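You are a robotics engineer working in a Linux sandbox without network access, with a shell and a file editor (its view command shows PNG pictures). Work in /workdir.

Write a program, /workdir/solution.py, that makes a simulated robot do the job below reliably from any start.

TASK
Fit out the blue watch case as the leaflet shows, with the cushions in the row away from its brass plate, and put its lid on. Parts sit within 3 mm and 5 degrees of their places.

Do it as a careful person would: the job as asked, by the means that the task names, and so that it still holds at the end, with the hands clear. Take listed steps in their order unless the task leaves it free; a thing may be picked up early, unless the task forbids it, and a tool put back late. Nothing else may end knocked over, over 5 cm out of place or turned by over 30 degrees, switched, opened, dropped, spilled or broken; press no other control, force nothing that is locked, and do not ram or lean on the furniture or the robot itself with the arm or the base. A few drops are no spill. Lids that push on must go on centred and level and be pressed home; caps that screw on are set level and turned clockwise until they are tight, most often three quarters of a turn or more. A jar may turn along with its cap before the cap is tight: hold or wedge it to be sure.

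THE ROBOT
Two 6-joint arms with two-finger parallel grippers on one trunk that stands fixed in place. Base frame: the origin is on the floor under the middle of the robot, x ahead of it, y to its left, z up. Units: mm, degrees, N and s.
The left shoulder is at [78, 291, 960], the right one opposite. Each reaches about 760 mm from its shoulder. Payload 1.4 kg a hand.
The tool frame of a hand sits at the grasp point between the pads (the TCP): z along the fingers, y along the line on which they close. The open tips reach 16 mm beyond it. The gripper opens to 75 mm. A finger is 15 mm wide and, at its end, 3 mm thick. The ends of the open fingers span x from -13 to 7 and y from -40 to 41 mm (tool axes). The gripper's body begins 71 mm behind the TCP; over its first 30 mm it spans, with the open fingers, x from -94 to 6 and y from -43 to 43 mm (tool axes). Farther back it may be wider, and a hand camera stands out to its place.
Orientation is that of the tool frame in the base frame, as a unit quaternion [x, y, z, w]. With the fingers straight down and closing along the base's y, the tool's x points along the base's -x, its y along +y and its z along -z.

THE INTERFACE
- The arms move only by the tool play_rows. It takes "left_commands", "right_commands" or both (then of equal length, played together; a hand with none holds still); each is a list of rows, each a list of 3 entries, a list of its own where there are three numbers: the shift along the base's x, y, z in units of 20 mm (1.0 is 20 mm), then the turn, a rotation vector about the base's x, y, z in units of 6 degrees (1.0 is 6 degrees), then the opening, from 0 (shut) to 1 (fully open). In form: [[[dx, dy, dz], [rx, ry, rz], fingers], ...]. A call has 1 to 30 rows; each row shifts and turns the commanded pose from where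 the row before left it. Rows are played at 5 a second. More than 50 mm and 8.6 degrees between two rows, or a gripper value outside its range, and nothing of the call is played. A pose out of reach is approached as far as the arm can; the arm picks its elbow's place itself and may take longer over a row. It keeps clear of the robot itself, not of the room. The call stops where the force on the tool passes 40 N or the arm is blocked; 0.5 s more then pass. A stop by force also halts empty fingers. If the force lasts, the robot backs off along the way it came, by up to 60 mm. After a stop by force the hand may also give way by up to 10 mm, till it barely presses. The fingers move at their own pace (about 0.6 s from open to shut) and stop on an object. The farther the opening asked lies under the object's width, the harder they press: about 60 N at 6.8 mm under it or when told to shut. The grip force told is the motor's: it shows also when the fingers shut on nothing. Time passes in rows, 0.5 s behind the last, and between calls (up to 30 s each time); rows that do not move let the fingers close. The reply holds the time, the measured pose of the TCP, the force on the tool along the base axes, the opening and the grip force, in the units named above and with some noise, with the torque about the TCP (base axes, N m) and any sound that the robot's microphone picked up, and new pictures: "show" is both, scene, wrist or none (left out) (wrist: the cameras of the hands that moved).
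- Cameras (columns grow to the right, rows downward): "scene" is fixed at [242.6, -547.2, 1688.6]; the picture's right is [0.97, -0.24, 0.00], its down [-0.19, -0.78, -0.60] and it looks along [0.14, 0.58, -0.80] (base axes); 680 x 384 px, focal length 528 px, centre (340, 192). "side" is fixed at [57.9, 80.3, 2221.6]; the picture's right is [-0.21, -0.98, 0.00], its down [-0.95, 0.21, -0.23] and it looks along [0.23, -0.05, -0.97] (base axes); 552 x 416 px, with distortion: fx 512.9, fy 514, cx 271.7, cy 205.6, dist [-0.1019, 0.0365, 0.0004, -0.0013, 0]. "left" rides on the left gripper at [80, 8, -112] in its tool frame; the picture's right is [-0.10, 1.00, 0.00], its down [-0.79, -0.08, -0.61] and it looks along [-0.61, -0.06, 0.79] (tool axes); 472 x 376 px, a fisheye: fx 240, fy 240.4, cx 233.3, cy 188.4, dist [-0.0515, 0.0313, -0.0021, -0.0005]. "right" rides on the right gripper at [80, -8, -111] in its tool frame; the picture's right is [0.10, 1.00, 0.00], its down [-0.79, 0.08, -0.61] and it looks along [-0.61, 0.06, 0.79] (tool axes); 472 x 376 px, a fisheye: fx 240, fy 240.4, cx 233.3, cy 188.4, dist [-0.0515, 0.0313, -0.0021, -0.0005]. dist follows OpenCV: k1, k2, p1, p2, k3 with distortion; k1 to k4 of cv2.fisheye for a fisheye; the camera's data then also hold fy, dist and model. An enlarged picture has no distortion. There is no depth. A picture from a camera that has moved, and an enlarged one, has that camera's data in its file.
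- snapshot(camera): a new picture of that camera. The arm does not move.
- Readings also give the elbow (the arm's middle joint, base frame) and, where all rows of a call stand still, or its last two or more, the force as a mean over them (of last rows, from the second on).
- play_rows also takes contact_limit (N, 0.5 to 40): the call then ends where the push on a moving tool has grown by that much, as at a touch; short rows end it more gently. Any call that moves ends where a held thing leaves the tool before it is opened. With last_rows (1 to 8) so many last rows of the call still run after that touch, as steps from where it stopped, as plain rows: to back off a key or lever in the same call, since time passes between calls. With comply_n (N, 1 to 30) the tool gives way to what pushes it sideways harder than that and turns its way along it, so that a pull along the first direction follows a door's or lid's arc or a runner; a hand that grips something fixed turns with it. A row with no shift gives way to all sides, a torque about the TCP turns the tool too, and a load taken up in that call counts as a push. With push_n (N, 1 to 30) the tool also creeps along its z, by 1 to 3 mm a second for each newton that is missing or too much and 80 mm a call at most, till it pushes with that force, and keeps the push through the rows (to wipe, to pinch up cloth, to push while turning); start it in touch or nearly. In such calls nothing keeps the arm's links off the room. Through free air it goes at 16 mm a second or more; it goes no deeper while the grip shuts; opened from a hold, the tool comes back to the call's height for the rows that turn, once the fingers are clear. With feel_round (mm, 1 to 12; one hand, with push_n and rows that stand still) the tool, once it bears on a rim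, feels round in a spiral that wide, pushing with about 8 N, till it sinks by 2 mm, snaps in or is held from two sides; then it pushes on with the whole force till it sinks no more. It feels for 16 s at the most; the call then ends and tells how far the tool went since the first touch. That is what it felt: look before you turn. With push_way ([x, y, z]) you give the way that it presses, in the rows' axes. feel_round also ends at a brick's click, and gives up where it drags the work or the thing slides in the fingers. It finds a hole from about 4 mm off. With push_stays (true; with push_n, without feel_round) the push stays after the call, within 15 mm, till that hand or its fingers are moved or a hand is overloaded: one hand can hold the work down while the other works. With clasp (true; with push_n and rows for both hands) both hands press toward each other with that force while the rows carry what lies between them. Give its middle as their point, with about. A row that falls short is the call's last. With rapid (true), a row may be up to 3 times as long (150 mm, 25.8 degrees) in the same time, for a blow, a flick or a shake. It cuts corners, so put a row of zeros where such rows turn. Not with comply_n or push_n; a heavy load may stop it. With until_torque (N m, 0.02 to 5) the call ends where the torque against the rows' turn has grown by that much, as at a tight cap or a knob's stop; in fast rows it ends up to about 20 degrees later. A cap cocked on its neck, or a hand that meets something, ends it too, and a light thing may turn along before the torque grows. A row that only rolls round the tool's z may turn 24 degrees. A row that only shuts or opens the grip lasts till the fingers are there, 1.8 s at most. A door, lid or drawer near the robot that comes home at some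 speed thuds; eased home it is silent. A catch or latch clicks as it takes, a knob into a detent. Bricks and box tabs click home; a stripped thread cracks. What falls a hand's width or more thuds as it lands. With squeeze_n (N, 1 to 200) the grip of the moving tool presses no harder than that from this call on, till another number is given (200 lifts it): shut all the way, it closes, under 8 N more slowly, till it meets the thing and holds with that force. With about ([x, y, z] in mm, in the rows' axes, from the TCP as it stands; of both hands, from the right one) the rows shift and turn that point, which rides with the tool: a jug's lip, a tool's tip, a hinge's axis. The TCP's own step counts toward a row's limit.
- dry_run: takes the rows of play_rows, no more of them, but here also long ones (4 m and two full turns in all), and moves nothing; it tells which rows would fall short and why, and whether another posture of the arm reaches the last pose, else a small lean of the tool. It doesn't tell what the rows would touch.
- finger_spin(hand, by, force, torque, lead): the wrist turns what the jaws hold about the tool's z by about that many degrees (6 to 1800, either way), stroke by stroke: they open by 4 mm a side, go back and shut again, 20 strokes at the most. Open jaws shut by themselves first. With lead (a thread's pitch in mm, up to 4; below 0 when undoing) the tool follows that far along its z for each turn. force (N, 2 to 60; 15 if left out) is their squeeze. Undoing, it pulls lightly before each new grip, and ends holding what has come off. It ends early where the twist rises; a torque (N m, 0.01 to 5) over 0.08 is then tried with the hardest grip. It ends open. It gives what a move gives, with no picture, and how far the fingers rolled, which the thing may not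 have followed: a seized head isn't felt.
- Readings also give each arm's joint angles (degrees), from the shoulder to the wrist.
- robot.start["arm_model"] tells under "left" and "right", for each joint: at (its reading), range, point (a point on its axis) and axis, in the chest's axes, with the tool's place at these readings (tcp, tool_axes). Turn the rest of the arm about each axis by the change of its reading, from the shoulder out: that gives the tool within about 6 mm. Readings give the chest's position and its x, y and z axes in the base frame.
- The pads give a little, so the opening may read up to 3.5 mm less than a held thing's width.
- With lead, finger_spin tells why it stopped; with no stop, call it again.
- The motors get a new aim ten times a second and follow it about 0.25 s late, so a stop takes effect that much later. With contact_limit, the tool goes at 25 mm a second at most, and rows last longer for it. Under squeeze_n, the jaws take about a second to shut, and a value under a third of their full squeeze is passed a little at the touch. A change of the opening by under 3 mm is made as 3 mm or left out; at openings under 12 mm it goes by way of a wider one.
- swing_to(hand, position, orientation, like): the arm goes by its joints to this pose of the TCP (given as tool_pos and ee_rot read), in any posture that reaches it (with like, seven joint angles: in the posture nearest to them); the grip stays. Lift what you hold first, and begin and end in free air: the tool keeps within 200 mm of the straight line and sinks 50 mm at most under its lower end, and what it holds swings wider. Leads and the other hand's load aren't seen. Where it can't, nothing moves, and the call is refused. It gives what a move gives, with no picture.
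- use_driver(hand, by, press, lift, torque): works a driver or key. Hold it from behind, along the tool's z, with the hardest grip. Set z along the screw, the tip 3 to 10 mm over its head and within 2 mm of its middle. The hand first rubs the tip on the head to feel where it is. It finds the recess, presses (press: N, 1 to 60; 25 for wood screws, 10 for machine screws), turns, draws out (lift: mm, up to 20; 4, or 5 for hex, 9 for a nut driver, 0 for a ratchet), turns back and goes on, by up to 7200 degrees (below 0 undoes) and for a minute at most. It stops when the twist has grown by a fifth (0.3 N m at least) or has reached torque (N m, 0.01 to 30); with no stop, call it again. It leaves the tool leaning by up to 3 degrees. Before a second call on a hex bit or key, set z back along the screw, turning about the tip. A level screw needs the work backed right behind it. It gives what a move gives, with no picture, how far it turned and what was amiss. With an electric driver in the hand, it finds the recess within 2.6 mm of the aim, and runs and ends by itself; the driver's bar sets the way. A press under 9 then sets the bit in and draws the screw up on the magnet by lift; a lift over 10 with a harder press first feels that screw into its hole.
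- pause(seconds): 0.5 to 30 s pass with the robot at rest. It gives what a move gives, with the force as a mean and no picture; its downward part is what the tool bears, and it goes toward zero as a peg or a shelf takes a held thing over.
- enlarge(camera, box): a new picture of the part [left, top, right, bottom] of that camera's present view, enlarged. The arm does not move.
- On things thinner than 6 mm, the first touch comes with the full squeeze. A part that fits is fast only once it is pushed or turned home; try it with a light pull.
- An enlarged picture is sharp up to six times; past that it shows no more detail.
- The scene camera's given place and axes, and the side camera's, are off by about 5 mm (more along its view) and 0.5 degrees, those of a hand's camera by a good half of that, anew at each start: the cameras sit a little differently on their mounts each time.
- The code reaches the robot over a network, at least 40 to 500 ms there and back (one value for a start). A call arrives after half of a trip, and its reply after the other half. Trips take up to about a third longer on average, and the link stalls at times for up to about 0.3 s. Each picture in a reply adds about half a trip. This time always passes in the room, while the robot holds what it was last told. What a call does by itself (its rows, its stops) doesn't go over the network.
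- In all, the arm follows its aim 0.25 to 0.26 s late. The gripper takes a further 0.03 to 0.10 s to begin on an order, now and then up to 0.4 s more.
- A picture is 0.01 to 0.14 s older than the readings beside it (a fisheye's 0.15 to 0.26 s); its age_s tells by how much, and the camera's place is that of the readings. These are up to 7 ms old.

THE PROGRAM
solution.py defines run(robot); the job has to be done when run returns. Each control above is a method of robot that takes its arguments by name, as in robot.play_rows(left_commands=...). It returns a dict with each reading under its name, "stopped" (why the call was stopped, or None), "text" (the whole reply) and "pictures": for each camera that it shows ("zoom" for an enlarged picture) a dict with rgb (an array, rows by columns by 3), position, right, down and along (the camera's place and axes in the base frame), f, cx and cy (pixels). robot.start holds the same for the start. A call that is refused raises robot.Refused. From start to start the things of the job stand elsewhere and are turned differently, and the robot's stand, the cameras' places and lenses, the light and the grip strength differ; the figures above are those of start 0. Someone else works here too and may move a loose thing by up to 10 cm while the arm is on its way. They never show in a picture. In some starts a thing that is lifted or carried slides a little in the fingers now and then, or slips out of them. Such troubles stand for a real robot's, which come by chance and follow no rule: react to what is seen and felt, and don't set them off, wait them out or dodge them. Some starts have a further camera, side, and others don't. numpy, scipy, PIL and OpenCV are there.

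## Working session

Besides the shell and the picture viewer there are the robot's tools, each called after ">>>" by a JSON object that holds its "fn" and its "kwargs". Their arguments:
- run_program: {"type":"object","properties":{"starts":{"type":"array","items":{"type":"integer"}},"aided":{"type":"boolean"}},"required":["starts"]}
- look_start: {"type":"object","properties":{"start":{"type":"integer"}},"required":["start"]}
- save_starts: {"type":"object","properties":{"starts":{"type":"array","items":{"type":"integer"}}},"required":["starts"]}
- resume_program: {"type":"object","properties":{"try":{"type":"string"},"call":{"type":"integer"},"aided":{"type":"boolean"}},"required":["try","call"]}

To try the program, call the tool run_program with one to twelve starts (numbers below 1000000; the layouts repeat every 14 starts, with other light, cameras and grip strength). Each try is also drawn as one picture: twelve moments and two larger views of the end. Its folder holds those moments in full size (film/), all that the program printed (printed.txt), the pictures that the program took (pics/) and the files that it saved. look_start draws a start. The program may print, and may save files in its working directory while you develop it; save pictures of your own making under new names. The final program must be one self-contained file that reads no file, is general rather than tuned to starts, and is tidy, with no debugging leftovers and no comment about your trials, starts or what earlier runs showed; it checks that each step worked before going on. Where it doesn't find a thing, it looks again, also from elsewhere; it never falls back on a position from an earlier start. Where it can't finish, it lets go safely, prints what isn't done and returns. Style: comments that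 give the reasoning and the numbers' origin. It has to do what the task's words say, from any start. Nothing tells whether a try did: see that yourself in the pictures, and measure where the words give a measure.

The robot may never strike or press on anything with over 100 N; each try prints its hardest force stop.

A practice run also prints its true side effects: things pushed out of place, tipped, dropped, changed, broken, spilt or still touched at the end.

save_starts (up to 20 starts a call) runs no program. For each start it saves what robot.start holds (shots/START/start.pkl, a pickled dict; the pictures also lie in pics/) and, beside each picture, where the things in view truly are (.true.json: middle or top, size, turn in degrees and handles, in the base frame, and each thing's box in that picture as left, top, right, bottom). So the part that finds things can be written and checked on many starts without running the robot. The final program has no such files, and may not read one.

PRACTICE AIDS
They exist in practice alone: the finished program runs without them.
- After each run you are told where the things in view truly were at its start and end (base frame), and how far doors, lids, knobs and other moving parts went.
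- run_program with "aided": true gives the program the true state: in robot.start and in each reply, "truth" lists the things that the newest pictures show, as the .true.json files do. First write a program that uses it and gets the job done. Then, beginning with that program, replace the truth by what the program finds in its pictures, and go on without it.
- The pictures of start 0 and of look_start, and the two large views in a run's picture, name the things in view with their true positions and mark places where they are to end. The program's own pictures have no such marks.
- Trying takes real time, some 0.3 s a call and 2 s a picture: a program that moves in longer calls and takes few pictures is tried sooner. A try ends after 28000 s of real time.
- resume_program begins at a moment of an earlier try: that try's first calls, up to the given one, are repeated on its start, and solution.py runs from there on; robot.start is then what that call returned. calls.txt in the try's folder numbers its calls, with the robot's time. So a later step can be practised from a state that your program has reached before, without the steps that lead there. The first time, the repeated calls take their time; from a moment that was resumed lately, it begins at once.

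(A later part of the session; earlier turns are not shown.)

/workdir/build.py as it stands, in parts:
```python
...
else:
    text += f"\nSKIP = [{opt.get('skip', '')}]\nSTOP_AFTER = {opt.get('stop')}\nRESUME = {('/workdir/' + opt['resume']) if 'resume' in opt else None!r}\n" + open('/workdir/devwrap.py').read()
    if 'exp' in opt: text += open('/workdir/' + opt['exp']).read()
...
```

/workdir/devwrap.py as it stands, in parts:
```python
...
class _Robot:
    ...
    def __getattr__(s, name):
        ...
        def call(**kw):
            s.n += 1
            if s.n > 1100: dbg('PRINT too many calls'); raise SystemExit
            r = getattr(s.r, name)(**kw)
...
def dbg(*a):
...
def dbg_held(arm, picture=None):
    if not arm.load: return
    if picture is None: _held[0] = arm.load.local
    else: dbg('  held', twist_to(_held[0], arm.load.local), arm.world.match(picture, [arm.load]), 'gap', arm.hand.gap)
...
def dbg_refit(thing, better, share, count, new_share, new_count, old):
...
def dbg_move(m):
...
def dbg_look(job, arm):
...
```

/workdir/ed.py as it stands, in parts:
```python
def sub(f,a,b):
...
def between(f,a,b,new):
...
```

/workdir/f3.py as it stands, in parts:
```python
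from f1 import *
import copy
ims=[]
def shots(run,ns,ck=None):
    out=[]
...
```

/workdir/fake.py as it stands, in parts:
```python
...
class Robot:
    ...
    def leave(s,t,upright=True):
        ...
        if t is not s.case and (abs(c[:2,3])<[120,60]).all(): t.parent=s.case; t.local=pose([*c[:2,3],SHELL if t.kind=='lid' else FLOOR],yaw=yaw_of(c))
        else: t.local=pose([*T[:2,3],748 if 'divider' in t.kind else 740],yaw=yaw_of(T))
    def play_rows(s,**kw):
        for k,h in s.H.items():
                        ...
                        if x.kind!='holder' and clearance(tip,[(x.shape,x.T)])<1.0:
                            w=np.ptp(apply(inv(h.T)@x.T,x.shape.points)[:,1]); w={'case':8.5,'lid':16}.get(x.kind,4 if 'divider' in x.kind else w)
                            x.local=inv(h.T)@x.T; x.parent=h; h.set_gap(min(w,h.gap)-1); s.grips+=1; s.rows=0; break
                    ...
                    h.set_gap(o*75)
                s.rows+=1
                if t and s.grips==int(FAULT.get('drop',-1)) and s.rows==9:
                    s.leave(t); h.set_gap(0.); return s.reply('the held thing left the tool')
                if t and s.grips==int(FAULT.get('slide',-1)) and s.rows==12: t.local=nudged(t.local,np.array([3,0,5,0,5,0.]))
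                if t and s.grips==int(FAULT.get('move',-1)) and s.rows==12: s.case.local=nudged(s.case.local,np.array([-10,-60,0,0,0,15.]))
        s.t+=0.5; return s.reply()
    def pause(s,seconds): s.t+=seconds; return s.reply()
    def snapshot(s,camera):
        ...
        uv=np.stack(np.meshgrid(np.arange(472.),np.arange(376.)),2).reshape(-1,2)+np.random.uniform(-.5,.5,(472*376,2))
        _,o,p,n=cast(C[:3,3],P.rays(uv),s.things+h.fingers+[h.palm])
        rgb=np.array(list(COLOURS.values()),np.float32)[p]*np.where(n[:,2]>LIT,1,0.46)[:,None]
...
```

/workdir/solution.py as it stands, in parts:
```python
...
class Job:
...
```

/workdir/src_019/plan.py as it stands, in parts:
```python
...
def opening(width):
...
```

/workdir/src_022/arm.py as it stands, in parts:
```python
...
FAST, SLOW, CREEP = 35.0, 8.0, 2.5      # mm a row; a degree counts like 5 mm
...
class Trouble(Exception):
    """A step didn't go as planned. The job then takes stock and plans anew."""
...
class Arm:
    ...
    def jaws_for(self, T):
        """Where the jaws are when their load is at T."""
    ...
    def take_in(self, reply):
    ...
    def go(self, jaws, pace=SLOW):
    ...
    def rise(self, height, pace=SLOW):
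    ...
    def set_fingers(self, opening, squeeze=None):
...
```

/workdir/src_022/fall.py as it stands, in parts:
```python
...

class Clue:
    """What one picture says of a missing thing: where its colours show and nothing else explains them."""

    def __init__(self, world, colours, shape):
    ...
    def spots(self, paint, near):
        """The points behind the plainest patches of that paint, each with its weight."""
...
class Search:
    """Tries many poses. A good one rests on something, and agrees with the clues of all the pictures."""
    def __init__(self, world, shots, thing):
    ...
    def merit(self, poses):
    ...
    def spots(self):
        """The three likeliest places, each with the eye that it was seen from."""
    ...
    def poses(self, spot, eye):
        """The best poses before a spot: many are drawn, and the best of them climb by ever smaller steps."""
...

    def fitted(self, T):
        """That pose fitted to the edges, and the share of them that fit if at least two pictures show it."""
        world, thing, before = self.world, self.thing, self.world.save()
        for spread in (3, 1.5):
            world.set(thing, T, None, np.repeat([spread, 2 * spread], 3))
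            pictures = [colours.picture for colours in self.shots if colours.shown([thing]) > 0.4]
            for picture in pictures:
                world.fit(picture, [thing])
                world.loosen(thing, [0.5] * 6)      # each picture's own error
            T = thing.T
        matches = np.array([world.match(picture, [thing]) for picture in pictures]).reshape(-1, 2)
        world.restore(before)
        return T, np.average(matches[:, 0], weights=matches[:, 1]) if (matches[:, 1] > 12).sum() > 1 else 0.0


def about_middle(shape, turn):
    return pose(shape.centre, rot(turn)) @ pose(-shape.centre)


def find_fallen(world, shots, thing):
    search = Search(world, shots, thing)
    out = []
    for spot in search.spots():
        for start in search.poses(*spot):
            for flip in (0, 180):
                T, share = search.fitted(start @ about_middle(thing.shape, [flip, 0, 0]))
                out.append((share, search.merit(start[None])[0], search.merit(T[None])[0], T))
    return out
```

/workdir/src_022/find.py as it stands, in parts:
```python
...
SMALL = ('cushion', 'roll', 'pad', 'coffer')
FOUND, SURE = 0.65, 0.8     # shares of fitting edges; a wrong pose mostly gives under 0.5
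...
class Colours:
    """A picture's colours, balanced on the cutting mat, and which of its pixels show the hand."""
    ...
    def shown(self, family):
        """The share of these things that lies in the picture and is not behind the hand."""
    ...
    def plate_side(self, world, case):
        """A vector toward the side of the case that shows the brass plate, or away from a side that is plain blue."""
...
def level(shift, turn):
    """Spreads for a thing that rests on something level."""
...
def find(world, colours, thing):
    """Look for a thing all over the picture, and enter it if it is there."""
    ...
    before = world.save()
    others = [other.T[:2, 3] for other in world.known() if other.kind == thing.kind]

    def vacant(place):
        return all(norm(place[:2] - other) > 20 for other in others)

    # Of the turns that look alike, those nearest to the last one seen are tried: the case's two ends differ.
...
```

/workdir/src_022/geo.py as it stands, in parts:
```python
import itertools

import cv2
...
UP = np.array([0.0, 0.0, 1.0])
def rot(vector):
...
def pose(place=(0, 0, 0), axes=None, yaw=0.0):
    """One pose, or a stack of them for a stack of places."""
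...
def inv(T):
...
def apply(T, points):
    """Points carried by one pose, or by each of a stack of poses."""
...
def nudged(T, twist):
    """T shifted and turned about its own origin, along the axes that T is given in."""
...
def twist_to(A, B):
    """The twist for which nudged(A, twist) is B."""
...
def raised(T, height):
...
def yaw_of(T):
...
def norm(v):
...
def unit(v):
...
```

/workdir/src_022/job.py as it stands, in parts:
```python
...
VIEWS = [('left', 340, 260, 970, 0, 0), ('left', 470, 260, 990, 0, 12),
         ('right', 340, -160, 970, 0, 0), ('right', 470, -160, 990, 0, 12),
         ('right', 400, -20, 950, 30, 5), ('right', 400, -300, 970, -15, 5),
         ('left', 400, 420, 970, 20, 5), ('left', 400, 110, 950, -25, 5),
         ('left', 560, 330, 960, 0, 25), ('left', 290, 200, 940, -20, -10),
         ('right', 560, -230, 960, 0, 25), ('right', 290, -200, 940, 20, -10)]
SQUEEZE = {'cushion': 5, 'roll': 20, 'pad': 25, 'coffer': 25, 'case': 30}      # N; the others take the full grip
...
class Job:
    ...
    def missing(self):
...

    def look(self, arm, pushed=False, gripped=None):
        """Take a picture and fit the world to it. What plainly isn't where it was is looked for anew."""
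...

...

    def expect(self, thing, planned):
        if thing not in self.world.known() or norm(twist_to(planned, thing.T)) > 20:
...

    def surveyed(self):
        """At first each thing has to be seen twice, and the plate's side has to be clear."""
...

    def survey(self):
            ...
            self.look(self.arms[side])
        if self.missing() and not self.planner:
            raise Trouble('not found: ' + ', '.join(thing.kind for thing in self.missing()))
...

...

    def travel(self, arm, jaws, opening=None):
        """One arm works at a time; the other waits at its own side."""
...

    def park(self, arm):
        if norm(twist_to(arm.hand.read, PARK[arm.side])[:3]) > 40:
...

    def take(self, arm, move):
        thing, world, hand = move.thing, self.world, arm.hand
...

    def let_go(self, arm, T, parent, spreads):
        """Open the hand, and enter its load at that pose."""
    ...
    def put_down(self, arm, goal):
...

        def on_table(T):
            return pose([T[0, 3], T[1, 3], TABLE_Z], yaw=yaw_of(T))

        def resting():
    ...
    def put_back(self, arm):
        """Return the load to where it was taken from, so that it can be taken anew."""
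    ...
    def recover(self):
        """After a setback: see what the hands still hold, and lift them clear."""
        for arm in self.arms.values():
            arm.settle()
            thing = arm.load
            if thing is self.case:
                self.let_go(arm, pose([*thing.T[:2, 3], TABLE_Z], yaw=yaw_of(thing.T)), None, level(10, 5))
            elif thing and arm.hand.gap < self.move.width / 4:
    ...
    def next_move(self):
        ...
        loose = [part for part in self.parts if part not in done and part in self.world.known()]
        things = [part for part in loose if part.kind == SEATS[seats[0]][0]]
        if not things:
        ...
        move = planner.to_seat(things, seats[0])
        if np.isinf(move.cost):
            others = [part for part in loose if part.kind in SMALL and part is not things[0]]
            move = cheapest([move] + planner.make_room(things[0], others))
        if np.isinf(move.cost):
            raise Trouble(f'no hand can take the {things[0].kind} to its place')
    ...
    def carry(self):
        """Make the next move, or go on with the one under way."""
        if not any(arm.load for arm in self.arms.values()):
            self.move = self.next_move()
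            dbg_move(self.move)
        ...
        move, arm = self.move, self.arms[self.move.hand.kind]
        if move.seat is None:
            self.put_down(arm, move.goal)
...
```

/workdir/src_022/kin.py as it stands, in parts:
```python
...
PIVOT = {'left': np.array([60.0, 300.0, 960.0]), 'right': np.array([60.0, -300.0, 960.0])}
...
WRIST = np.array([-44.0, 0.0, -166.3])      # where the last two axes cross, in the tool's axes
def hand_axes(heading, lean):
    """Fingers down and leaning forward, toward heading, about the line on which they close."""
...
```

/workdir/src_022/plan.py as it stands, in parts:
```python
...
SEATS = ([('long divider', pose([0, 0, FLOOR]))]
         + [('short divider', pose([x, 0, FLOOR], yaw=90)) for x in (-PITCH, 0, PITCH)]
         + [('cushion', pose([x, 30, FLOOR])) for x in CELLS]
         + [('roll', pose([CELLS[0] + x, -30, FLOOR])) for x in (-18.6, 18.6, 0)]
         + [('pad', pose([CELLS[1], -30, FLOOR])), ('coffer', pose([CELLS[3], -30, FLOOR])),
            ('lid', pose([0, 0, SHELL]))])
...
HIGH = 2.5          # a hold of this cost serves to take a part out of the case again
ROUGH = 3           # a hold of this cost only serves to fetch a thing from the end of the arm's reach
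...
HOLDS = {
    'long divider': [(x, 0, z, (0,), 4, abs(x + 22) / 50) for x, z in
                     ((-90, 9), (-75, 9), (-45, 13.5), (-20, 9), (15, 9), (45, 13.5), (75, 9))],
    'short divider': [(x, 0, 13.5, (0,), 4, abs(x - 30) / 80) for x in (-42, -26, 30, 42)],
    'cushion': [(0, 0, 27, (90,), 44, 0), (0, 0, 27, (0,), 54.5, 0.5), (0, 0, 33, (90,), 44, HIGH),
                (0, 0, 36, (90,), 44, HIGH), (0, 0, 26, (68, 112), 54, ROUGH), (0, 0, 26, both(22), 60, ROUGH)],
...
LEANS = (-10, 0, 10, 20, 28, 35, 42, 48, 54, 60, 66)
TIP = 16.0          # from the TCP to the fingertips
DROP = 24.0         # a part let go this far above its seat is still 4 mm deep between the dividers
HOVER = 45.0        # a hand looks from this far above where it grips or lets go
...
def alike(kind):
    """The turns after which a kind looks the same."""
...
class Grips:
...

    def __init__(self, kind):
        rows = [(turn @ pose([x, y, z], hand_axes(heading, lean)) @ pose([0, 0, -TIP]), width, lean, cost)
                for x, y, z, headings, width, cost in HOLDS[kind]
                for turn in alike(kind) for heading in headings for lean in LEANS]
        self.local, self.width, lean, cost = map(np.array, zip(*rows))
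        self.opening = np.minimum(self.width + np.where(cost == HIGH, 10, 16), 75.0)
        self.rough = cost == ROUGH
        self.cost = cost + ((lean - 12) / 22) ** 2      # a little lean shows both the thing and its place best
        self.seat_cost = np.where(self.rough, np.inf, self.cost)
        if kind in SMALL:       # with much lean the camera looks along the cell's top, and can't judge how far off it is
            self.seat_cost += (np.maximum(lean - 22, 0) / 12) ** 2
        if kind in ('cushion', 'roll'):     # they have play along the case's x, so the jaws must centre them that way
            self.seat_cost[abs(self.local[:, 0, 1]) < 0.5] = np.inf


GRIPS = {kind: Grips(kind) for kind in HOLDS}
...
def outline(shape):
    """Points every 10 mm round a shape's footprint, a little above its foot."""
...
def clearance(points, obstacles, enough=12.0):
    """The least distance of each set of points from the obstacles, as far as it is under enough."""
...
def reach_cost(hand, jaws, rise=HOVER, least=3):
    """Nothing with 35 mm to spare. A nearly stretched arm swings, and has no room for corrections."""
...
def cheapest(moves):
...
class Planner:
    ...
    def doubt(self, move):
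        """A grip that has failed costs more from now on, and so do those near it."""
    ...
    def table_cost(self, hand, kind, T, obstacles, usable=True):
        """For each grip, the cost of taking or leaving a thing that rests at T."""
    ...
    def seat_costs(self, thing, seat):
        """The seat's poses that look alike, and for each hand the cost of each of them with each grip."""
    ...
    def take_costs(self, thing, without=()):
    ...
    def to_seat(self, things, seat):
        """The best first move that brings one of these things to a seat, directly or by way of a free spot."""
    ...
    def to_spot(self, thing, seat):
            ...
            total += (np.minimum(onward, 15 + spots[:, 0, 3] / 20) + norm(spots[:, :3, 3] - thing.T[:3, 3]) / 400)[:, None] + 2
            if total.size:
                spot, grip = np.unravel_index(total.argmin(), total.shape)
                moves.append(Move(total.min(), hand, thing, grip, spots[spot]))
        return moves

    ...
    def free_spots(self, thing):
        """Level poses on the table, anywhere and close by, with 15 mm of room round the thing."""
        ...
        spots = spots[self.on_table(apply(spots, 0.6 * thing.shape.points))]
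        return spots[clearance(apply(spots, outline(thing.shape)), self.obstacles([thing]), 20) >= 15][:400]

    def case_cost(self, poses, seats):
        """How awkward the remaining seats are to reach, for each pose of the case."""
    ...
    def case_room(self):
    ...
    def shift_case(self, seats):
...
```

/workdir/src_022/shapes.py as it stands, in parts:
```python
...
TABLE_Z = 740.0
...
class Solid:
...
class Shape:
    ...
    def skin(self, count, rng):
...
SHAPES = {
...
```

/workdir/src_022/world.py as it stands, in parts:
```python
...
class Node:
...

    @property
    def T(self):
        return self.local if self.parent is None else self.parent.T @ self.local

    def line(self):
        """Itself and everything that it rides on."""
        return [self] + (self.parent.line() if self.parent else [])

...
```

```bash
cd /workdir && cat > /tmp/e1.py <<'EOF'
from ed import *
# ---------------------------------------------------------------- world
sub('src/geo.py', "import itertools\n", "import copy\nimport itertools\n")
sub('src/world.py', '''    def line(self):
''', '''    @property
    def fallen(self):
        """Loose, and not upright on the table."""
        return self.parent is None and (self.T[2, 2] < 0.995 or self.T[2, 3] > TABLE_Z + 3)

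    def line(self):
''')
# ---------------------------------------------------------------- find
sub('src/find.py', '''    others = [other.T[:2, 3] for other in world.known() if other.kind == thing.kind]

    def vacant(place):
        return all(norm(place[:2] - other) > 20 for other in others)
''', '''    others = [other for other in world.known() if other.kind == thing.kind or thing.kind in SMALL and not other.parent]

    def vacant(place):
        """No other thing stands there."""
        places = [(apply(inv(other.T), np.r_[place[:2], TABLE_Z]), other.shape) for other in others]
        return all((abs(local[:2]) > np.maximum(shape.high[:2], 15)).any() for local, shape in places)
''')
# ---------------------------------------------------------------- fall
s = open('/workdir/src/fall.py').read()
s = s[:s.index('    def fitted(self, T):')] + '''    def fitted(self, T):
        """That pose fitted to the edges, with the share of them that fit, if at least two pictures show it."""
        world, thing, before = self.world, self.thing, self.world.save()
        for spread in (3, 1.5):
            world.set(thing, T, None, leeway(thing.shape, T, spread, 2 * spread))
            pictures = [colours.picture for colours in self.shots if colours.shown([thing]) > 0.4]
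            for picture in pictures:
                world.fit(picture, [thing])
                world.loosen(thing, leeway(thing.shape, T, 0.5, 0.5))       # each picture's own error
            T = thing.T
        matches = np.array([world.match(picture, [thing]) for picture in pictures]).reshape(-1, 2)
        world.restore(before)
        return T, np.average(matches[:, 0], weights=matches[:, 1]) if (matches[:, 1] > 12).sum() > 1 else 0.0

    def worth(self, fit):
        """Edges count most, then colours. In doubt, a thing is upright, and flat on the table."""
        T, share = fit
        return share + self.merit(T[None])[0] / 2 + 0.03 * T[2, 2] + 0.05 * lies_flat(self.thing.shape, T)


def find_fallen(world, shots, thing):
    """Enter a lost thing at the pose that fits these pictures best, if any fits."""
    before, shape, starts = world.save(), thing.shape, []
    if thing.local is not None:
        starts.append(thing.T)
        world.forget(thing)
    search = Search(world, shots, thing)
    starts += [T @ turn for spot in search.spots() for T in search.poses(*spot) for turn in overturns(shape)[::2]]
    fits = [search.fitted(T) for T in starts]
    fits += [search.fitted(laid_down(shape, T)) for T, share in fits if share > FOUND and lies_flat(shape, T, 12)]
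    T, share = max(fits, key=search.worth, default=(None, 0))
    dbg('search', thing.kind, len(shots), len(fits), share, *(() if T is None else (apply(T, shape.centre), T[2, :3] * 10)))
    world.restore(before)
    if share > (FOUND + SURE) / 2:
        if thing.kind == 'cushion':     # it looks alike on four of its sides
            T = max(T @ overturns(shape, [0, 1, 0]), key=lambda T: T[2, 2])
        world.set(thing, T, None, leeway(shape, T, 2, 4))
        thing.sightings = 1
'''
s = s.replace('''class Clue:
''', '''def laid_down(shape, T):
    """The nearest pose in which a shape lies on the table with one of its six sides."""
    k = abs(T[2, :3]).argmax()
    axis = np.cross(T[:3, k] * np.sign(T[2, k]), UP)
    T = nudged(T, np.r_[0, 0, 0, unit(axis) * np.degrees(np.arcsin(norm(axis)))])
    return raised(T, TABLE_Z - apply(T, shape.points)[:, 2].min())


def lies_flat(shape, T, within=2.5):
    return norm(twist_to(T, laid_down(shape, T))) < within


def leeway(shape, T, shift, turn):
    """Spreads for a loose thing: along the table if it lies flat on that, else in all ways."""
    return level(shift, turn) if lies_flat(shape, T) else np.repeat([shift, turn], 3)


def overturns(shape, axis=(1, 0, 0)):
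    """No turn, and one, two and three quarter turns about a shape's middle."""
    return pose(np.tile(shape.centre, (4, 1)), rot(np.outer([0, 90, 180, 270], axis))) @ pose(-shape.centre)


class Clue:
''')
open('/workdir/src/fall.py', 'w').write(s)

# ---------------------------------------------------------------- plan
sub('src/plan.py', '''TIP = 16.0 ''', '''# A fallen part is taken from whatever side is up: where the fingertips go, the heading, the width.
ANYHOW = {'cushion': [(21, 90, 44), (21, 0, 54.5)], 'roll': [(20, 90, 18), (20, 0, 55)], 'pad': [(20, 0, 55)],
          'coffer': [(15, 0, 55), (34, 0, 12.8)]}
EDGEWISE = {'long divider': (-80, -30, 30, 80), 'short divider': (-45, -20, 20, 45)}    # x, for one that lies flat
TIP = 16.0 ''')
between('src/plan.py', '''    def __init__(self, kind):
        rows = [''', '''        self.seat_cost = np.where(self.rough''', '''    def __init__(self, kind):
        rows = [(pose([x, y, z], hand_axes(heading, lean)), width, lean, cost)
                for x, y, z, headings, width, cost in HOLDS[kind] for heading in headings for lean in LEANS]
        rows += [(pose(z * UP, hand_axes(heading, lean)) @ pose(-short * UP), width, np.inf, 1 + short / 8)
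                 for z, heading, width in ANYHOW.get(kind, ()) for lean in range(0, 360, 10) for short in (0, 8)]
        # The fingers' lower corners go as far as the divider's middle plane.
        rows += [(pose([x, 0, 13.85], rot([side * 90, 0, 0])) @ pose(UP * 6 * np.sin(np.radians(lean)), hand_axes(0, lean)),
                  27.7, np.inf, 1 + abs(x) / 80) for x in EDGEWISE.get(kind, ()) for side in both(1) for lean in (0, 15, 30, 45)]
        rows = [(turn @ tips @ pose(-TIP * UP), *rest) for turn in alike(kind) for tips, *rest in rows]
        self.local, self.width, lean, self.hold = map(np.array, zip(*rows))
        self.local = self.local[clearance(apply(self.local, TIP * UP[None]), [(SHAPES[kind], np.eye(4))]) < 99]
        self.opening = np.minimum(self.width + np.where(self.hold == HIGH, 10, 16), 75.0)
        self.rough = self.hold == ROUGH
        self.cost = self.hold + ((lean - 12) / 22) ** 2     # a little lean shows both the thing and its place best
''')
EOF
echo
```

```text
(no output)
```

```bash
cd /workdir && python3 - <<'EOF'
s=open('/tmp/e1.py').read()
s=s[:s.index('# ---------------------------------------------------------------- plan')]
s+=r"""
# ---------------------------------------------------------------- plan
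sub('src/plan.py', '''TIP = 16.0 ''', '''# A fallen part is taken from any side: the height aimed at, the heading, the width, how far the tips stop short.
ANYHOW = {'cushion': [(21, 90, 44, (0, 9)), (21, 0, 54.5, (0, 9))], 'pad': [(20, 0, 55, (0, 9))],
          'roll': [(20, 90, 18, (0, 9)), (20, 0, 55, (0,))], 'coffer': [(15, 0, 55, (0, 6)), (33, 0, 12.8, (0,))]}
# A divider that lies flat is taken by its edges, at these x.
EDGEWISE = {'long divider': (-80, -30, 30, 80), 'short divider': (-45, -20, 20, 45)}
TIP = 16.0 ''')
between('src/plan.py', '''    def __init__(self, kind):
        rows = [''', '''        self.seat_cost = np.where(self.rough''', '''    def __init__(self, kind):
        rows = [(pose([x, y, z], hand_axes(heading, lean)), width, lean, cost)
                for x, y, z, headings, width, cost in HOLDS[kind] for heading in headings for lean in LEANS]
        # The grips for fallen parts get an endless lean, which rules them out for the others.
        rows += [(pose(z * UP, hand_axes(heading, lean)) @ pose(-short * UP), width, np.inf, 1 + short / 8 + (z > 30))
                 for z, heading, width, shorts in ANYHOW.get(kind, ()) for short in shorts for lean in range(0, 360, 10)]
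        rows += [(pose([x, 0, 13.85], rot([side, 0, 0])) @ pose(UP * (0.8 + lean / 10), hand_axes(0, lean)), 27.7, np.inf, 1)
                 for x in EDGEWISE.get(kind, ()) for side in both(90) for lean in (0, 15, 30, 45)]
        rows = [(turn @ tips @ pose(-TIP * UP), *rest) for turn in alike(kind) for tips, *rest in rows]
        self.local, self.width, lean, self.hold = map(np.array, zip(*rows))
        self.opening = np.minimum(self.width + np.where(self.hold == HIGH, 10, 16), 75.0)
        self.rough = self.hold == ROUGH
        self.cost = self.hold + ((lean - 12) / 22) ** 2     # a little lean shows both the thing and its place best
''')
between('src/plan.py', 'def hand_points(gap):', 'def outline(shape):', '''def hand_parts(gap):
    \"\"\"Points on the hand in the tool's axes. Those on its body and camera lie 6 mm outside them.\"\"\"
    stations = np.vstack([np.linspace(*FINGER[:2], 9), np.linspace(*FINGER[1:], 7)[1:]])
    fingers = [[(x, side * (gap / 2 + y), z) for z, x0, x1, y0, y1 in stations for x in (x0, x1) for y in (y0, y1)]
               for side in both(1)]
    body = corners((-100, -60, -20, 16), (-62, -31, 0, 31, 62), (-58, -105))
    camera = corners((62, 80, 98), (-26, -9, 9, 26), (-94, -112, -130))
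    return *fingers, body, camera


def hand_points(gap):
    return np.vstack(hand_parts(gap))


''')
sub('src/plan.py', '''class Move:
''', '''def slant_cost(jaws):
    \"\"\"The fingers should point down, and close along a level line.\"\"\"
    tilt, roll = np.degrees(np.arccos(-0.9999 * jaws[..., 2, 2])), np.degrees(np.arcsin(0.9999 * jaws[..., 2, 1]))
    return np.where(tilt < max(LEANS) + 1, (tilt / 35) ** 2 + (roll / 20) ** 2, np.inf)


def hold_costs(thing):
    grips = GRIPS[thing.kind]
    return grips.hold + slant_cost(thing.T @ grips.local) if thing.fallen else grips.cost


class Move:
''')
sub('src/plan.py', '''(thing.parent, thing.local), 0
''', '''(thing.parent, thing.local), 0
        self.then = None        # the other hand's move, if that takes the thing over at the goal
''')
sub('src/plan.py', '''        cost = np.where(usable, reach_cost(hand, jaws) + self.doubts[hand, kind], np.inf)
        open_to''', '''        cost = np.broadcast_to(np.where(usable, self.doubts[hand, kind], np.inf), jaws.shape[:-2]).copy()
        cost[np.isfinite(cost)] += reach_cost(hand, jaws[np.isfinite(cost)])
        open_to''')
sub('src/plan.py', '''self.take_costs(thing, others).values()], 0) + grips.cost''', '''self.take_costs(thing, others).values()], 0) + hold_costs(thing)''')
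sub('src/plan.py', '''    def make_room(self, thing, others):
''', '''    def rescue(self, thing, seat):
        \"\"\"The best move that stands a fallen thing on a free spot, or takes a divider straight to its seat.\"\"\"
        grips, hands = GRIPS[thing.kind], self.world.hands
        spots, obstacles, slant = self.free_spots(thing)[:150], self.obstacles([thing]), slant_cost(grips.local)
        taking = {hand: cost + hold_costs(thing) for hand, cost in self.take_costs(thing).items()}
        leaving = {hand: self.table_cost(hand, thing.kind, spots, obstacles, np.isfinite(slant)) + slant + grips.hold
                   + norm(spots[:, :2, 3] - [400, PIVOT[hand.kind][1] / 3])[:, None] / 100 for hand in hands}
        seat = seat if 'divider' in thing.kind and thing.kind == SEATS[seat][0] else None
        goals, ending = (spots, leaving) if seat is None else self.seat_costs(thing, seat)

        def last_move(cost, hand, grip):
            move = Move(cost, hand, thing, grip, goals[ending[hand][:, grip].argmin()], seat)
            move.origin = None, spots[leaving[hand][:, grip].argmin()]
            return move

        totals = {hand: taking[hand] + ending[hand].min(0) for hand in hands}
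        moves = [last_move(total.min(), hand, total.argmin()) for hand, total in totals.items()]
        # What one hand can't turn far enough, it holds out to the other.
        for giver, taker in itertools.permutations(hands) if cheapest(moves).cost > 25 else ():
            cost, first, then, meeting = self.meeting(thing, giver, taker, taking[giver], ending[taker].min(0))
            moves.append(Move(cost, giver, thing, first, meeting))
            moves[-1].then = last_move(cost, taker, then)
        return cheapest(moves)

    def meeting(self, thing, giver, taker, *costs):
        \"\"\"The cost, the two grips and the pose for passing a thing on, between the arms and well above the table.\"\"\"
        grips, rng = GRIPS[thing.kind], self.world.rng
        poses = pose(rng.uniform([300, -80, 880], [480, 80, 940], (6000, 3)), Rotation.from_quat(rng.normal(size=(6000, 4))).as_matrix())
        chosen, holding = [np.argsort(cost)[:24] for cost in costs], []
        for hand, cost, some in zip((giver, taker), costs, chosen):
            jaws = poses[:, None] @ grips.local[some]
            own_side = apply(jaws, WRIST)[..., 1] * np.sign(PIVOT[hand.kind][1]) > 90
            total = np.where(own_side, slant_cost(jaws) / 2 + cost[some], np.inf)
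            total[np.isfinite(total)] += reach_cost(hand, jaws[np.isfinite(total)])
            holding.append(total)
        total = holding[0][:, :, None] + holding[1][:, None]
        hands = [[(Shape(*[Solid(part, 'black', False) for part in hand_parts(grips.opening[grip])]), grips.local[grip])
                  for grip in some] for some in chosen]
        points = [np.array([apply(T, shape.points) for shape, T in each]) for each in hands]
        room = np.minimum([clearance(points[1], [hand]) for hand in hands[0]],
                          np.transpose([clearance(points[0], [hand]) for hand in hands[1]]))
        total += np.where(room > 4, (12 - room) / 2, np.inf)
        where, first, then = np.unravel_index(total.argmin(), total.shape)
        return total.min(), chosen[0][first], chosen[1][then], poses[where]

    def make_room(self, thing, others):
''')
# ---------------------------------------------------------------- arm
sub('src/arm.py', '''            before = self.hand.read
            self.take_in(self.robot.pause(seconds=0.5))
            if norm(twist_to(before, self.hand.read)[:3]) < 0.35:
''', '''            before, gap = self.hand.read, self.hand.gap
            self.take_in(self.robot.pause(seconds=0.5))
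            if norm(twist_to(before, self.hand.read)[:3]) < 0.35 and abs(self.hand.gap - gap) < 1:
''')
sub('src/arm.py', '''def spaced(poses, pace):''', '''def over(jaws, height):
    \"\"\"The jaws' pose drawn back upward, square to the line on which they close.\"\"\"
    return pose(height * unit(UP - jaws[:3, 1] * jaws[2, 1])) @ jaws


def spaced(poses, pace):''')
"""
open('/tmp/e1.py','w').write(s)
EOF
PYTHONPATH=/workdir python3 /tmp/e1.py && echo ok
```

```text
ok
```

```bash
cd /workdir && cat > /tmp/e2.py <<'EOF'
from ed import *
J='src/job.py'
between(J, '    def look(self, arm, pushed=False, gripped=None):', '    def expect(self, thing, planned):', '''    def carrier(self):
        return next((arm for arm in self.arms.values() if arm.load), None)

    def look(self, arm, pushed=False, trusted=()):
        """Take a picture and fit the world to it. What plainly isn't where it was is looked for anew."""
        world, carrier = self.world, self.carrier()
        self.picture = arm.picture()
        for thing in world.known():
            if thing.parent is None:
                world.loosen(thing, level(2, 0.7) if pushed and thing is self.case else level(0.3, 0.15))
        if carrier:
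            world.loosen(carrier.load, [0.15, 0.05, 0.15, 0.05, 0.15, 0.05])
        dbg_held(carrier)
        world.fit(self.picture, world.known() + arm.hand.fingers)
        if carrier:     # now and then its load slides down in the fingers by some mm
            down = np.r_[-carrier.hand.T[2, :3] * [1, 0, 1], 0, 0, 0]
            self.refit(carrier.load, np.vstack([6 * down, np.diag([0.4, 0.1, 0.4, 0.1, 0.7, 0.1])]), 0.5)
        dbg_held(carrier, self.picture)
        self.colours = Colours(self.picture)
        for thing in world.known():
            if thing.parent is None and thing not in trusted:
                self.confirm(thing)
        given_up = {'long divider', 'short divider'}    # these don't stand on the table
        for thing in self.missing():
            if thing.kind not in given_up and not find(world, self.colours, thing):
                given_up.add(thing.kind)
        if self.case.sightings and not self.seated:
            self.plate += self.colours.plate_side(world, self.case)
            dbg('plate', self.plate * 10)
        dbg_look(self, arm)

    def refit(self, thing, spreads, least=FOUND, turn=np.eye(4)):
        """See whether clearly more of a thing's edges fit the last picture some way off; if so it is there."""
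        world, family = self.world, self.world.family(thing)
        before, (share, count) = world.save(), world.match(self.picture, family)
        thing.local = thing.local @ turn
        world.loosen(thing, spreads)
        world.fit(self.picture, family)
        new_share, new_count = world.match(self.picture, family)
        better = new_share > least and new_share * new_count > (share + 0.12) * count + 2
        dbg_refit(thing, better, share, count, new_share, new_count, before[1][world.nodes.index(thing)]['local'])
        if not better:
            world.restore(before)
        return better

    def confirm(self, thing):
        """Follow a thing that has been moved, and forget one that the last picture should show but doesn't."""
        family, shape = self.world.family(thing), thing.shape
        shown = self.colours.shown(family)
        if shown > 0.5 and thing.fallen:    # which way up it lies may show only from near by
            self.refit(thing, leeway(shape, thing.T, 1, 2), turn=overturns(shape)[2])
        share, count = self.world.match(self.picture, family)
        steep = unit(self.picture.camera[:3, 3] - thing.T[:3, 3])[2] > 0.3      # a flat view tells little
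        if shown < 0.5 or count < 15:
            return
        if share > FOUND:
            thing.sightings += 1
        elif not self.refit(thing, leeway(shape, thing.T, 6, 8 if thing.kind in SMALL else 2)):
            if shown > 0.7 and steep and (share < 0.45 or not thing.sightings):
                dbg('lost', thing.kind, thing.T[:3, 3])
                self.world.forget(thing)

''')
between(J, '    def surveyed(self):', '        if self.missing() and not self.planner:', '''    def doubtful(self):
        """Each loose thing has to be seen twice."""
        return [thing for thing in self.world.things if thing.parent is None and not thing.sightings]

    def survey(self):
        """Look round till everything is found and the plate's side is clear; for a lost thing, first near its last place."""
        views, shots = VIEWS, []
        if self.planner and self.doubtful():
            thing = self.doubtful()[0]
            last = (thing.last_seen if thing.local is None else thing.T)[:2, 3]
            views = sorted(VIEWS, key=lambda view: norm(last - view[1:3] - [40, 0]))
        for side, x, y, z, heading, lean in views:
            if not self.doubtful() and (self.planner or abs(self.plate @ self.case.T[:3, 1]) > 0.5):
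                break
            self.travel(self.arms[side], pose([x, y, z], hand_axes(heading, lean)), 75)
            self.look(self.arms[side])
            self.picture.hand = copy.deepcopy(self.picture.hand)    # the picture is kept, and the hand moves on
            shots.append(self.colours)
            for part in self.parts if self.planner and len(shots) > 1 else ():
                if part in self.doubtful():
                    find_fallen(self.world, shots[-4:], part)
''')
between(J, '    def travel(self, arm, jaws, opening=None):', '    def park(self, arm):', '''    def travel(self, arm, jaws, opening=None, helper=None):
        """One arm works at a time; unless the other helps, it waits at its own side."""
        for other in self.arms.values():
            if other not in (arm, helper):
                self.park(other)
        if opening and not arm.load:
            arm.opening = opening
        arm.travel(jaws, self.planner and self.planner.leaflet)

''')
between(J, '    def take(self, arm, move):', '    def let_go(self, arm, T, parent, spreads):', '''    def take(self, move):
        """Grip a thing and lift it, or take it over from the other hand."""
        thing, world, hand = move.thing, self.world, move.hand
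        arm, giver, planned = self.arms[hand.kind], self.carrier(), thing.T
        awry = giver or thing.fallen
        edgewise = abs(move.local[2, 1]) > 0.5      # then the fingertips have to bear on the table
        hidden = world.known() if giver else []     # as the other arm may hide anything
        self.travel(arm, over(planned @ move.local, HOVER), move.opening, giver)
        self.look(arm, trusted=hidden)
        self.expect(thing, planned)
        arm.go(over(thing.T @ move.local, 16), 2 * SLOW)
        arm.go(over(thing.T @ move.local, -5 if edgewise else 1.5))     # the hand sinks by about 1.5 as the jaws bite
        dbg('grip error', twist_to(thing.T @ move.local, hand.jaws.T), arm.felt)
        arm.set_fingers(0, 20 if edgewise else SQUEEZE.get(thing.kind, 200))
        if move.width / 4 < hand.gap < move.width + 4:
            if thing.kind in SMALL or awry:
                self.square(thing, hand)
            world.loosen(thing, leeway(thing.shape, thing.T, 1, 8 if move.rough else 2))
            self.look(arm, trusted=hidden + [thing])
        else:
            self.planner.doubt(move)
            if thing.parent is None:
                world.forget(thing)
        if thing not in world.known() or not move.width / 4 < hand.gap < move.width + 4:
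            arm.set_fingers(move.opening)
            arm.go(over(hand.jaws.T, 20))
            raise Trouble(f'the grip on the {thing.kind} missed')
        dbg('gap', hand.gap, move.width, 'in hand', twist_to(inv(move.local), inv(hand.jaws.T) @ thing.T))
        world.set(thing, thing.T, hand, np.array([0.5, 0.15, 0.5, 0.2, 0.3, 0.15]) * (4 if awry else 1))
        given, self.move = self.move, move
        if giver:
            giver.set_fingers(given.opening)
            giver.go(giver.hand.jaws.T @ pose(-60 * UP), 2 * SLOW)
        elif thing is not self.case:
            arm.rise(20)

    @staticmethod
    def square(thing, hand):
        """The jaws draw a light thing to their middle and turn it square. A cushion they also squash."""
        T, shape, jaws = thing.T, thing.shape, hand.jaws.T
        across = unit(jaws[:3, 1] * [1, 1, not lies_flat(shape, T)])
        along, middle = across @ T[:3, :3], apply(T, shape.centre)
        k = abs(along).argmax()
        turn = np.degrees(np.cross(T[:3, k] * np.sign(along[k]), across))
        shift = across * (across @ (apply(jaws, TIP * UP) - middle))
        T = pose(middle + shift, rot(turn) @ T[:3, :3]) @ pose(-shape.centre)
        thing.local = inv(thing.parent.T) @ T if thing.parent else T
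        if thing.kind == 'cushion':
            thing.shape = cushion_shape(np.where(np.arange(3) == k, (hand.gap + 0.5) / (shape.high - shape.low), 1))

''')
sub(J, '''        def on_table(T):
            return pose([T[0, 3], T[1, 3], TABLE_Z], yaw=yaw_of(T))
''', '''        def on_table(T):
            return laid_down(thing.shape, T) if lies_flat(thing.shape, goal) else T
''')
sub(J, "self.let_go(arm, pose([*thing.T[:2, 3], TABLE_Z], yaw=yaw_of(thing.T)), None, level(10, 5))", "self.let_go(arm, laid_down(thing.shape, thing.T), None, level(10, 5))")
between(J, '''        things = [part for part in loose if part.kind == SEATS[seats[0]][0]]''', '''        if np.isinf(move.cost):
            others''', '''        fallen = [part for part in loose if part.fallen]
        things = fallen or [part for part in loose if part.kind == SEATS[seats[0]][0]]
        if not things:
            raise Trouble(f'not found: {SEATS[seats[0]][0]}')
        pressed = self.idle and planner.case_room() < 1     # failed attempts drag the case along
        if not fallen and (not self.seated or pressed or planner.case_cost(self.case.T[None], seats[:1])[0] > 4):
            move = planner.shift_case(seats)
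            if move.cost < -5:
                return move
        things = [part for part in things if part.parent is self.case] or things     # one that sits badly comes first
        move = planner.rescue(fallen[0], seats[0]) if fallen else planner.to_seat(things, seats[0])
''')
sub(J, '''        if np.isinf(move.cost):
            raise Trouble(f'no hand''', '''        if np.isinf(move.cost):
            if fallen:      # it may lie otherwise than it seemed to
                self.world.forget(fallen[0])
            raise Trouble(f'no hand''')
between(J, '''        if not any(arm.load for arm in self.arms.values()):
            self.move''', '''        if move.seat is None:''', '''        if not self.carrier():
            move = self.next_move()
            dbg_move(move)
            self.take(move)
        if self.move.then:
            self.travel(self.carrier(), self.carrier().jaws_for(self.move.goal))
            self.look(self.carrier())
            dbg_move(self.move.then)
            self.take(self.move.then)
        move, arm = self.move, self.carrier()
''')
sub(J, '''            for arm in self.arms.values():
                if arm.load:
                    self.put_back(arm)
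''', '''            if self.carrier():
                self.put_back(self.carrier())
''')
sub('devwrap.py', "    if not arm.load: return\n", "    if not arm: return\n")
EOF
PYTHONPATH=/workdir python3 /tmp/e2.py && python3 build.py dev
```

```text
2150 lines
```

```bash
cd /workdir && cat > /tmp/e3.py <<'EOF'
from ed import *
sub('src/plan.py', '''        return spots[clearance(apply(spots, outline(thing.shape)), self.obstacles([thing]), 20) >= 15][:400]
''', '''        room = clearance(apply(spots, outline(thing.shape)), self.obstacles([thing]), 15)
        return spots[room >= room.max()][:400]
''')
sub('src/plan.py', '''            if total.size:
                spot, grip = np.unravel_index(total.argmin(), total.shape)
                moves.append(Move(total.min(), hand, thing, grip, spots[spot]))
''', '''            spot, grip = np.unravel_index(total.argmin(), total.shape)
            moves.append(Move(total.min(), hand, thing, grip, spots[spot]))
''')
sub('fake.py', '''        else: t.local=pose([*T[:2,3],748 if 'divider' in t.kind else 740],yaw=yaw_of(T))
''', '''        else: t.local=laid_down(t.shape,T)
    def tumble(s,t):
        T=t.T; t.parent=None; rng=np.random.default_rng(int(FAULT.get('seed',0))); turn=[float(x) for x in FAULT.get('lie','0,0,0').split(',')]
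        for k in range(3000):
            L=laid_down(t.shape,pose(T[:3,3]+np.r_[rng.normal(0,20+k/10,2),0],rot(UP*rng.uniform(0,360))@rot(turn)))
            if clearance(apply(L,t.shape.skin(200,rng)[0])+3*UP,[(x.shape,x.T) for x in s.things if x is not t],20)>6 and 260<L[0,3]<720: break
        t.local=L; dbg('FAKE fell',t.kind,apply(L,t.shape.centre),L[2,:3],L[:2,2])
''')
sub('fake.py', "s.leave(t); h.set_gap(0.); return", "s.tumble(t); h.set_gap(0.); return")
sub('fake.py', "4 if 'divider' in x.kind else w)", "(4 if w<20 or abs((inv(h.T)@x.T)[1,1])>.7 else 27.7) if 'divider' in x.kind else w)")
sub('fake.py', "s.things+h.fingers+[h.palm])", "s.things+[f for o in s.H.values() for f in o.fingers+[o.palm]])")
sub('fake.py', "                s.rows+=1\n", '''                s.rows+=1
                oh=[x for x in s.H.values() if x is not h][0]
                if norm(oh.T[:3,3]-h.T[:3,3])<300:
                    c=clearance(apply(h.T,hand_points(h.gap)),[(Shape(*[Solid(p,'black',False) for p in hand_parts(oh.gap)]),oh.T)]+[(x.shape,x.T) for x in s.things if x.parent is oh and o>0])
                    if c<4: dbg('FAKE near other hand',float(c))
''')
EOF
PYTHONPATH=/workdir python3 /tmp/e3.py && python3 build.py dev stop=3 && (timeout 570 python3 fake.py 0 drop=2 lie=90,0,0 > /tmp/f0.log 2>&1 & timeout 570 python3 fake.py 2 drop=2 lie=90,0,0 seed=1 > /tmp/f2.log 2>&1; wait); cat /tmp/f0.log /tmp/f2.log | tail -20; grep -hE "MOVE|search|FAKE|PRINT|Error|lost|END" /tmp/fake0/dbg.txt /tmp/fake2/dbg.txt | cut -c1-190
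```

```text
2150 lines
LEFT roll [ 532. -224.  740.]
LEFT coffer [ 292. -139.  740.]
LEFT cushion [298.  22. 740.]
LEFT cushion [530. -23. 740.]
LEFT cushion [ 568. -117.  740.]
LEFT cushion [ 699. -119.  740.]
LEFT short divider [297.7 156.7 748. ]
Setback: the held thing left the tool.
The short divider has slipped out of the hand.
LEFT lid [541. 407. 740.]
LEFT pad [344. -58. 740.]
LEFT roll [ 451. -129.  740.]
LEFT roll [ 569. -198.  740.]
LEFT roll [ 640. -245.  740.]
LEFT coffer [ 333. -246.  740.]
LEFT cushion [ 479. -243.  740.]
LEFT cushion [492. -57. 740.]
LEFT cushion [628. -76. 740.]
LEFT cushion [ 720. -190.  740.]
LEFT short divider [351.  155.7 748. ]
  13   13.3 === MOVE long divider left lean 20 seat 0 cost 0.17 from [388.7 126.6 748. ] to [0. 0. 6.] wall 23
  59   74.7 === MOVE short divider left lean 28 seat 1 cost 0.53 from [358.6 136.8 748.1] to [-60.   0.   6.] wall 32
  69   83.6 FAKE fell short divider [429.6 124.4 742. ] [0. 1. 0.] [ 1.  -0.2]
  69   83.8 PRINT Setback: the held thing left the tool.
  70   84.3 PRINT The short divider has slipped out of the hand.
  78   94.1 search short divider 2 10 1.0 [429.5 124.3 742. ] [  0. -10.  -0.]
  78   94.1 === MOVE short divider right lean 90 seat None cost 12.82 from [416. 127. 742.] to [455.5 -40.5 931.4] wall 56
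  91  113.3 === MOVE short divider left lean 20 seat 1 cost 12.82 from [455.8 -41.5 931.9] to [-60.   0.   6.] wall 59
 101  123.2 FAKE near other hand 3.51
 138  179.2 === MOVE short divider left lean 28 seat 2 cost 0.53 from [328.  146.8 748.1] to [0. 0. 6.] wall 68
 183  238.9 END wall 79
   7    7.9 lost case [608.6 174.  740. ]
  20   22.4 === MOVE long divider left lean 20 seat 0 cost 0.81 from [448.7 153.7 748. ] to [0. 0. 6.] wall 38
  66   82.0 === MOVE short divider left lean 28 seat 1 cost 0.53 from [416.2 154.5 748. ] to [-60.   0.   6.] wall 47
  76   90.5 FAKE fell short divider [310.9 139.8 742. ] [-0.  1.  0.] [-1.  0.]
  76   90.7 PRINT Setback: the held thing left the tool.
  77   91.2 PRINT The short divider has slipped out of the hand.
  85  100.4 search short divider 2 10 1.0 [311.8 139.9 742. ] [ 0. 10. -0.]
  85  100.4 === MOVE short divider right lean 90 seat None cost 8.54 from [325.7 139.8 742. ] to [364.  -23.8 921. ] wall 63
  98  120.4 === MOVE short divider left lean 28 seat 1 cost 8.54 from [364.4 -23.4 921.6] to [-60.   0.   6.] wall 68
 145  182.9 === MOVE short divider left lean 28 seat 2 cost 0.53 from [383.8 155.5 748.1] to [0. 0. 6.] wall 80
 190  241.8 END wall 83
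```

```bash
cd /workdir && cat > exp5.py <<'EOF'

# ---- experiment: let parts fall, to practise the recovery
def _fall(job, arm, turn, height=10, onto=None):
    thing, P, rng = arm.load, job.planner, job.world.rng
    if onto is None:
        spots = np.concatenate([P.free_spots(thing) for _ in range(3)])
        room = clearance(apply(spots, outline(thing.shape)), P.obstacles([thing]), 40)
    else:
        spots = job.case.T @ pose(np.tile(onto, (72, 1)), yaw=np.arange(72) * 5.0 if thing.kind != 'lid' else rng.normal(0, 12, 72) + 180 * (np.arange(72) % 2)); room = np.zeros(72)
    T = np.concatenate([spots @ pose(axes=rot(np.array(turn, float) * s)) for s in (1, -1)]); room = np.tile(room, 2)
    T[:, 2, 3] += np.tile(spots[:, 2, 3], 2) + height - apply(T, thing.shape.points)[..., 2].min(1)
    jaws = T @ inv(thing.local) @ arm.hand.jaws.local
    cost = reach_cost(arm.hand, jaws) + np.where(P.room(jaws, np.full(len(T), 75.), P.obstacles([thing])) > 3, 0, np.inf) - room / 8 + rng.uniform(0, 1, len(T)) + np.where(jaws[:, 2, 2] < -0.4, 0, np.inf)
    k = cost.argmin(); dbg('PRINT dev drop', thing.kind, T[k][:3, 3], cost[k], room[k])
    if np.isinf(cost[k]): return
    job.travel(arm, raised(jaws[k], 20)); arm.go(jaws[k]); arm.set_fingers(75); _R.pause(seconds=1.0); arm.go(over(arm.hand.jaws.T, 60), 2 * SLOW); arm.set_fingers(0)
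    raise Trouble('dev drop')
_take = Job.take
def _dropping_take(job, move):
    awry = job.carrier() or move.thing.fallen
    _take(job, move)
    if not awry and DROPS.get(move.thing.kind) and not getattr(move.thing, 'dropped', 0):
        move.thing.dropped = 1
        _fall(job, job.carrier(), *DROPS[move.thing.kind].pop(0))
Job.take = _dropping_take
EOF
cat exp5.py > exp5a.py; cat >> exp5a.py <<'EOF'
DROPS = {'long divider': [([30, 0, 0], 8)], 'short divider': [([30, 0, 0], 8), ([30, 0, 0], 8)]}
EOF
sed -i 's/if s.n > 1100:/if s.n > MAX_CALLS:/' devwrap.py && sed -i "s/\\\\nSTOP_AFTER = /\\\\nMAX_CALLS = {opt.get('calls', 1100)}\\\\nSTOP_AFTER = /" build.py && python3 build.py dev stop=3 calls=380 exp=exp5a.py && grep -n "^MAX_CALLS" solution.py; timeout 500 python3 fake.py 4 > /tmp/f0.log 2>&1;  grep -hE "MOVE|search|FAKE|PRINT|Error|lost|END" /tmp/fake4/dbg.txt | cut -c1-190
```

```text
2177 lines
2054:MAX_CALLS = 380
  14   15.0 === MOVE long divider left lean 10 seat 0 cost 0.05 from [366.4 223.2 748. ] to [0. 0. 6.] wall 9
  24   29.8 PRINT dev drop long divider [400.9 155.1 749. ] inf 26
  60   75.4 === MOVE short divider left lean 28 seat 1 cost 0.53 from [335.2 226.2 748.1] to [-60.   0.   6.] wall 14
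  69   84.3 PRINT dev drop short divider [418.9 275.2 749. ] inf 16
 105  132.7 === MOVE short divider left lean 28 seat 2 cost 0.53 from [303.3 229.6 748. ] to [0. 0. 6.] wall 17
 114  143.0 PRINT dev drop short divider [358.  373.5 749. ] inf 35
 150  191.4 END wall 21
```

```bash
cd /workdir && sed -i 's/np.full(len(T), 75.)/np.full(len(T), wide)/; s/arm.set_fingers(75); _R/arm.set_fingers(wide); _R/; s/    thing, P, rng = arm.load, job.planner, job.world.rng/    thing, P, rng = arm.load, job.planner, job.world.rng; wide = float(min(job.move.width + 30, 75))/' exp5.py && cat exp5.py > exp5a.py; cat >> exp5a.py <<'EOF'
DROPS = {'long divider': [([30, 0, 0], 12)], 'short divider': [([30, 0, 0], 12), ([30, 0, 0], 12)]}
EOF
python3 build.py dev stop=3 calls=380 exp=exp5a.py; timeout 500 python3 fake.py 4 > /tmp/f0.log 2>&1;  grep -hE "MOVE|search|FAKE|PRINT|Error|lost|END" /tmp/fake4/dbg.txt | cut -c1-190
```

```text
2177 lines
  14   15.0 === MOVE long divider left lean 10 seat 0 cost 0.05 from [366.9 223.1 748.1] to [0. 0. 6.] wall 9
  24   29.8 PRINT dev drop long divider [418.8 256.9 753. ] -3.86 31
  30   38.5 PRINT Setback: dev drop.
  31   39.0 PRINT The long divider has slipped out of the hand.
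  39   48.8 search long divider 2 20 0.98 [416.9 257.5 757.2] [-0.1 -0.2 10. ]
  39   48.8 === MOVE long divider left lean 10 seat 0 cost 0.16 from [417.2 257.3 743.4] to [0. 0. 6.] wall 18
  47   60.3 PRINT Setback: the grip on the long divider missed.
  56   70.2 search long divider 2 28 0.99 [417.7 257.9 755.4] [ 0.  0. 10.]
  56   70.2 === MOVE long divider left lean 10 seat 0 cost 0.05 from [417.7 257.9 741.5] to [0. 0. 6.] wall 27
 101  130.5 === MOVE short divider left lean 28 seat 1 cost 0.53 from [334.5 226.4 748.2] to [-60.   0.   6.] wall 31
 110  143.4 PRINT dev drop short divider [340.2 369.7 753. ] -4.99 40
 116  154.1 PRINT Setback: dev drop.
 117  154.6 PRINT The short divider has slipped out of the hand.
 125  163.0 search short divider 2 32 1.0 [343.4 369.2 753.9] [ 0. -0. 10.]
 125  163.0 === MOVE short divider left lean 20 seat 1 cost 0.13 from [343.4 369.2 740. ] to [-60.   0.   6.] wall 38
 170  218.9 === MOVE short divider left lean 28 seat 2 cost 0.53 from [302.7 229.6 748.1] to [0. 0. 6.] wall 41
 179  229.2 PRINT dev drop short divider [352.1 372.  753. ] -4.99 40
 185  240.5 PRINT Setback: dev drop.
 186  241.0 PRINT The short divider has slipped out of the hand.
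 194  249.2 search short divider 2 16 0.99 [355.2 371.8 755.6] [-0.   0.1 10. ]
 194  249.2 === MOVE short divider left lean 20 seat 2 cost 0.13 from [355.1 371.9 741.7] to [0. 0. 6.] wall 47
 239  305.1 END wall 49
```

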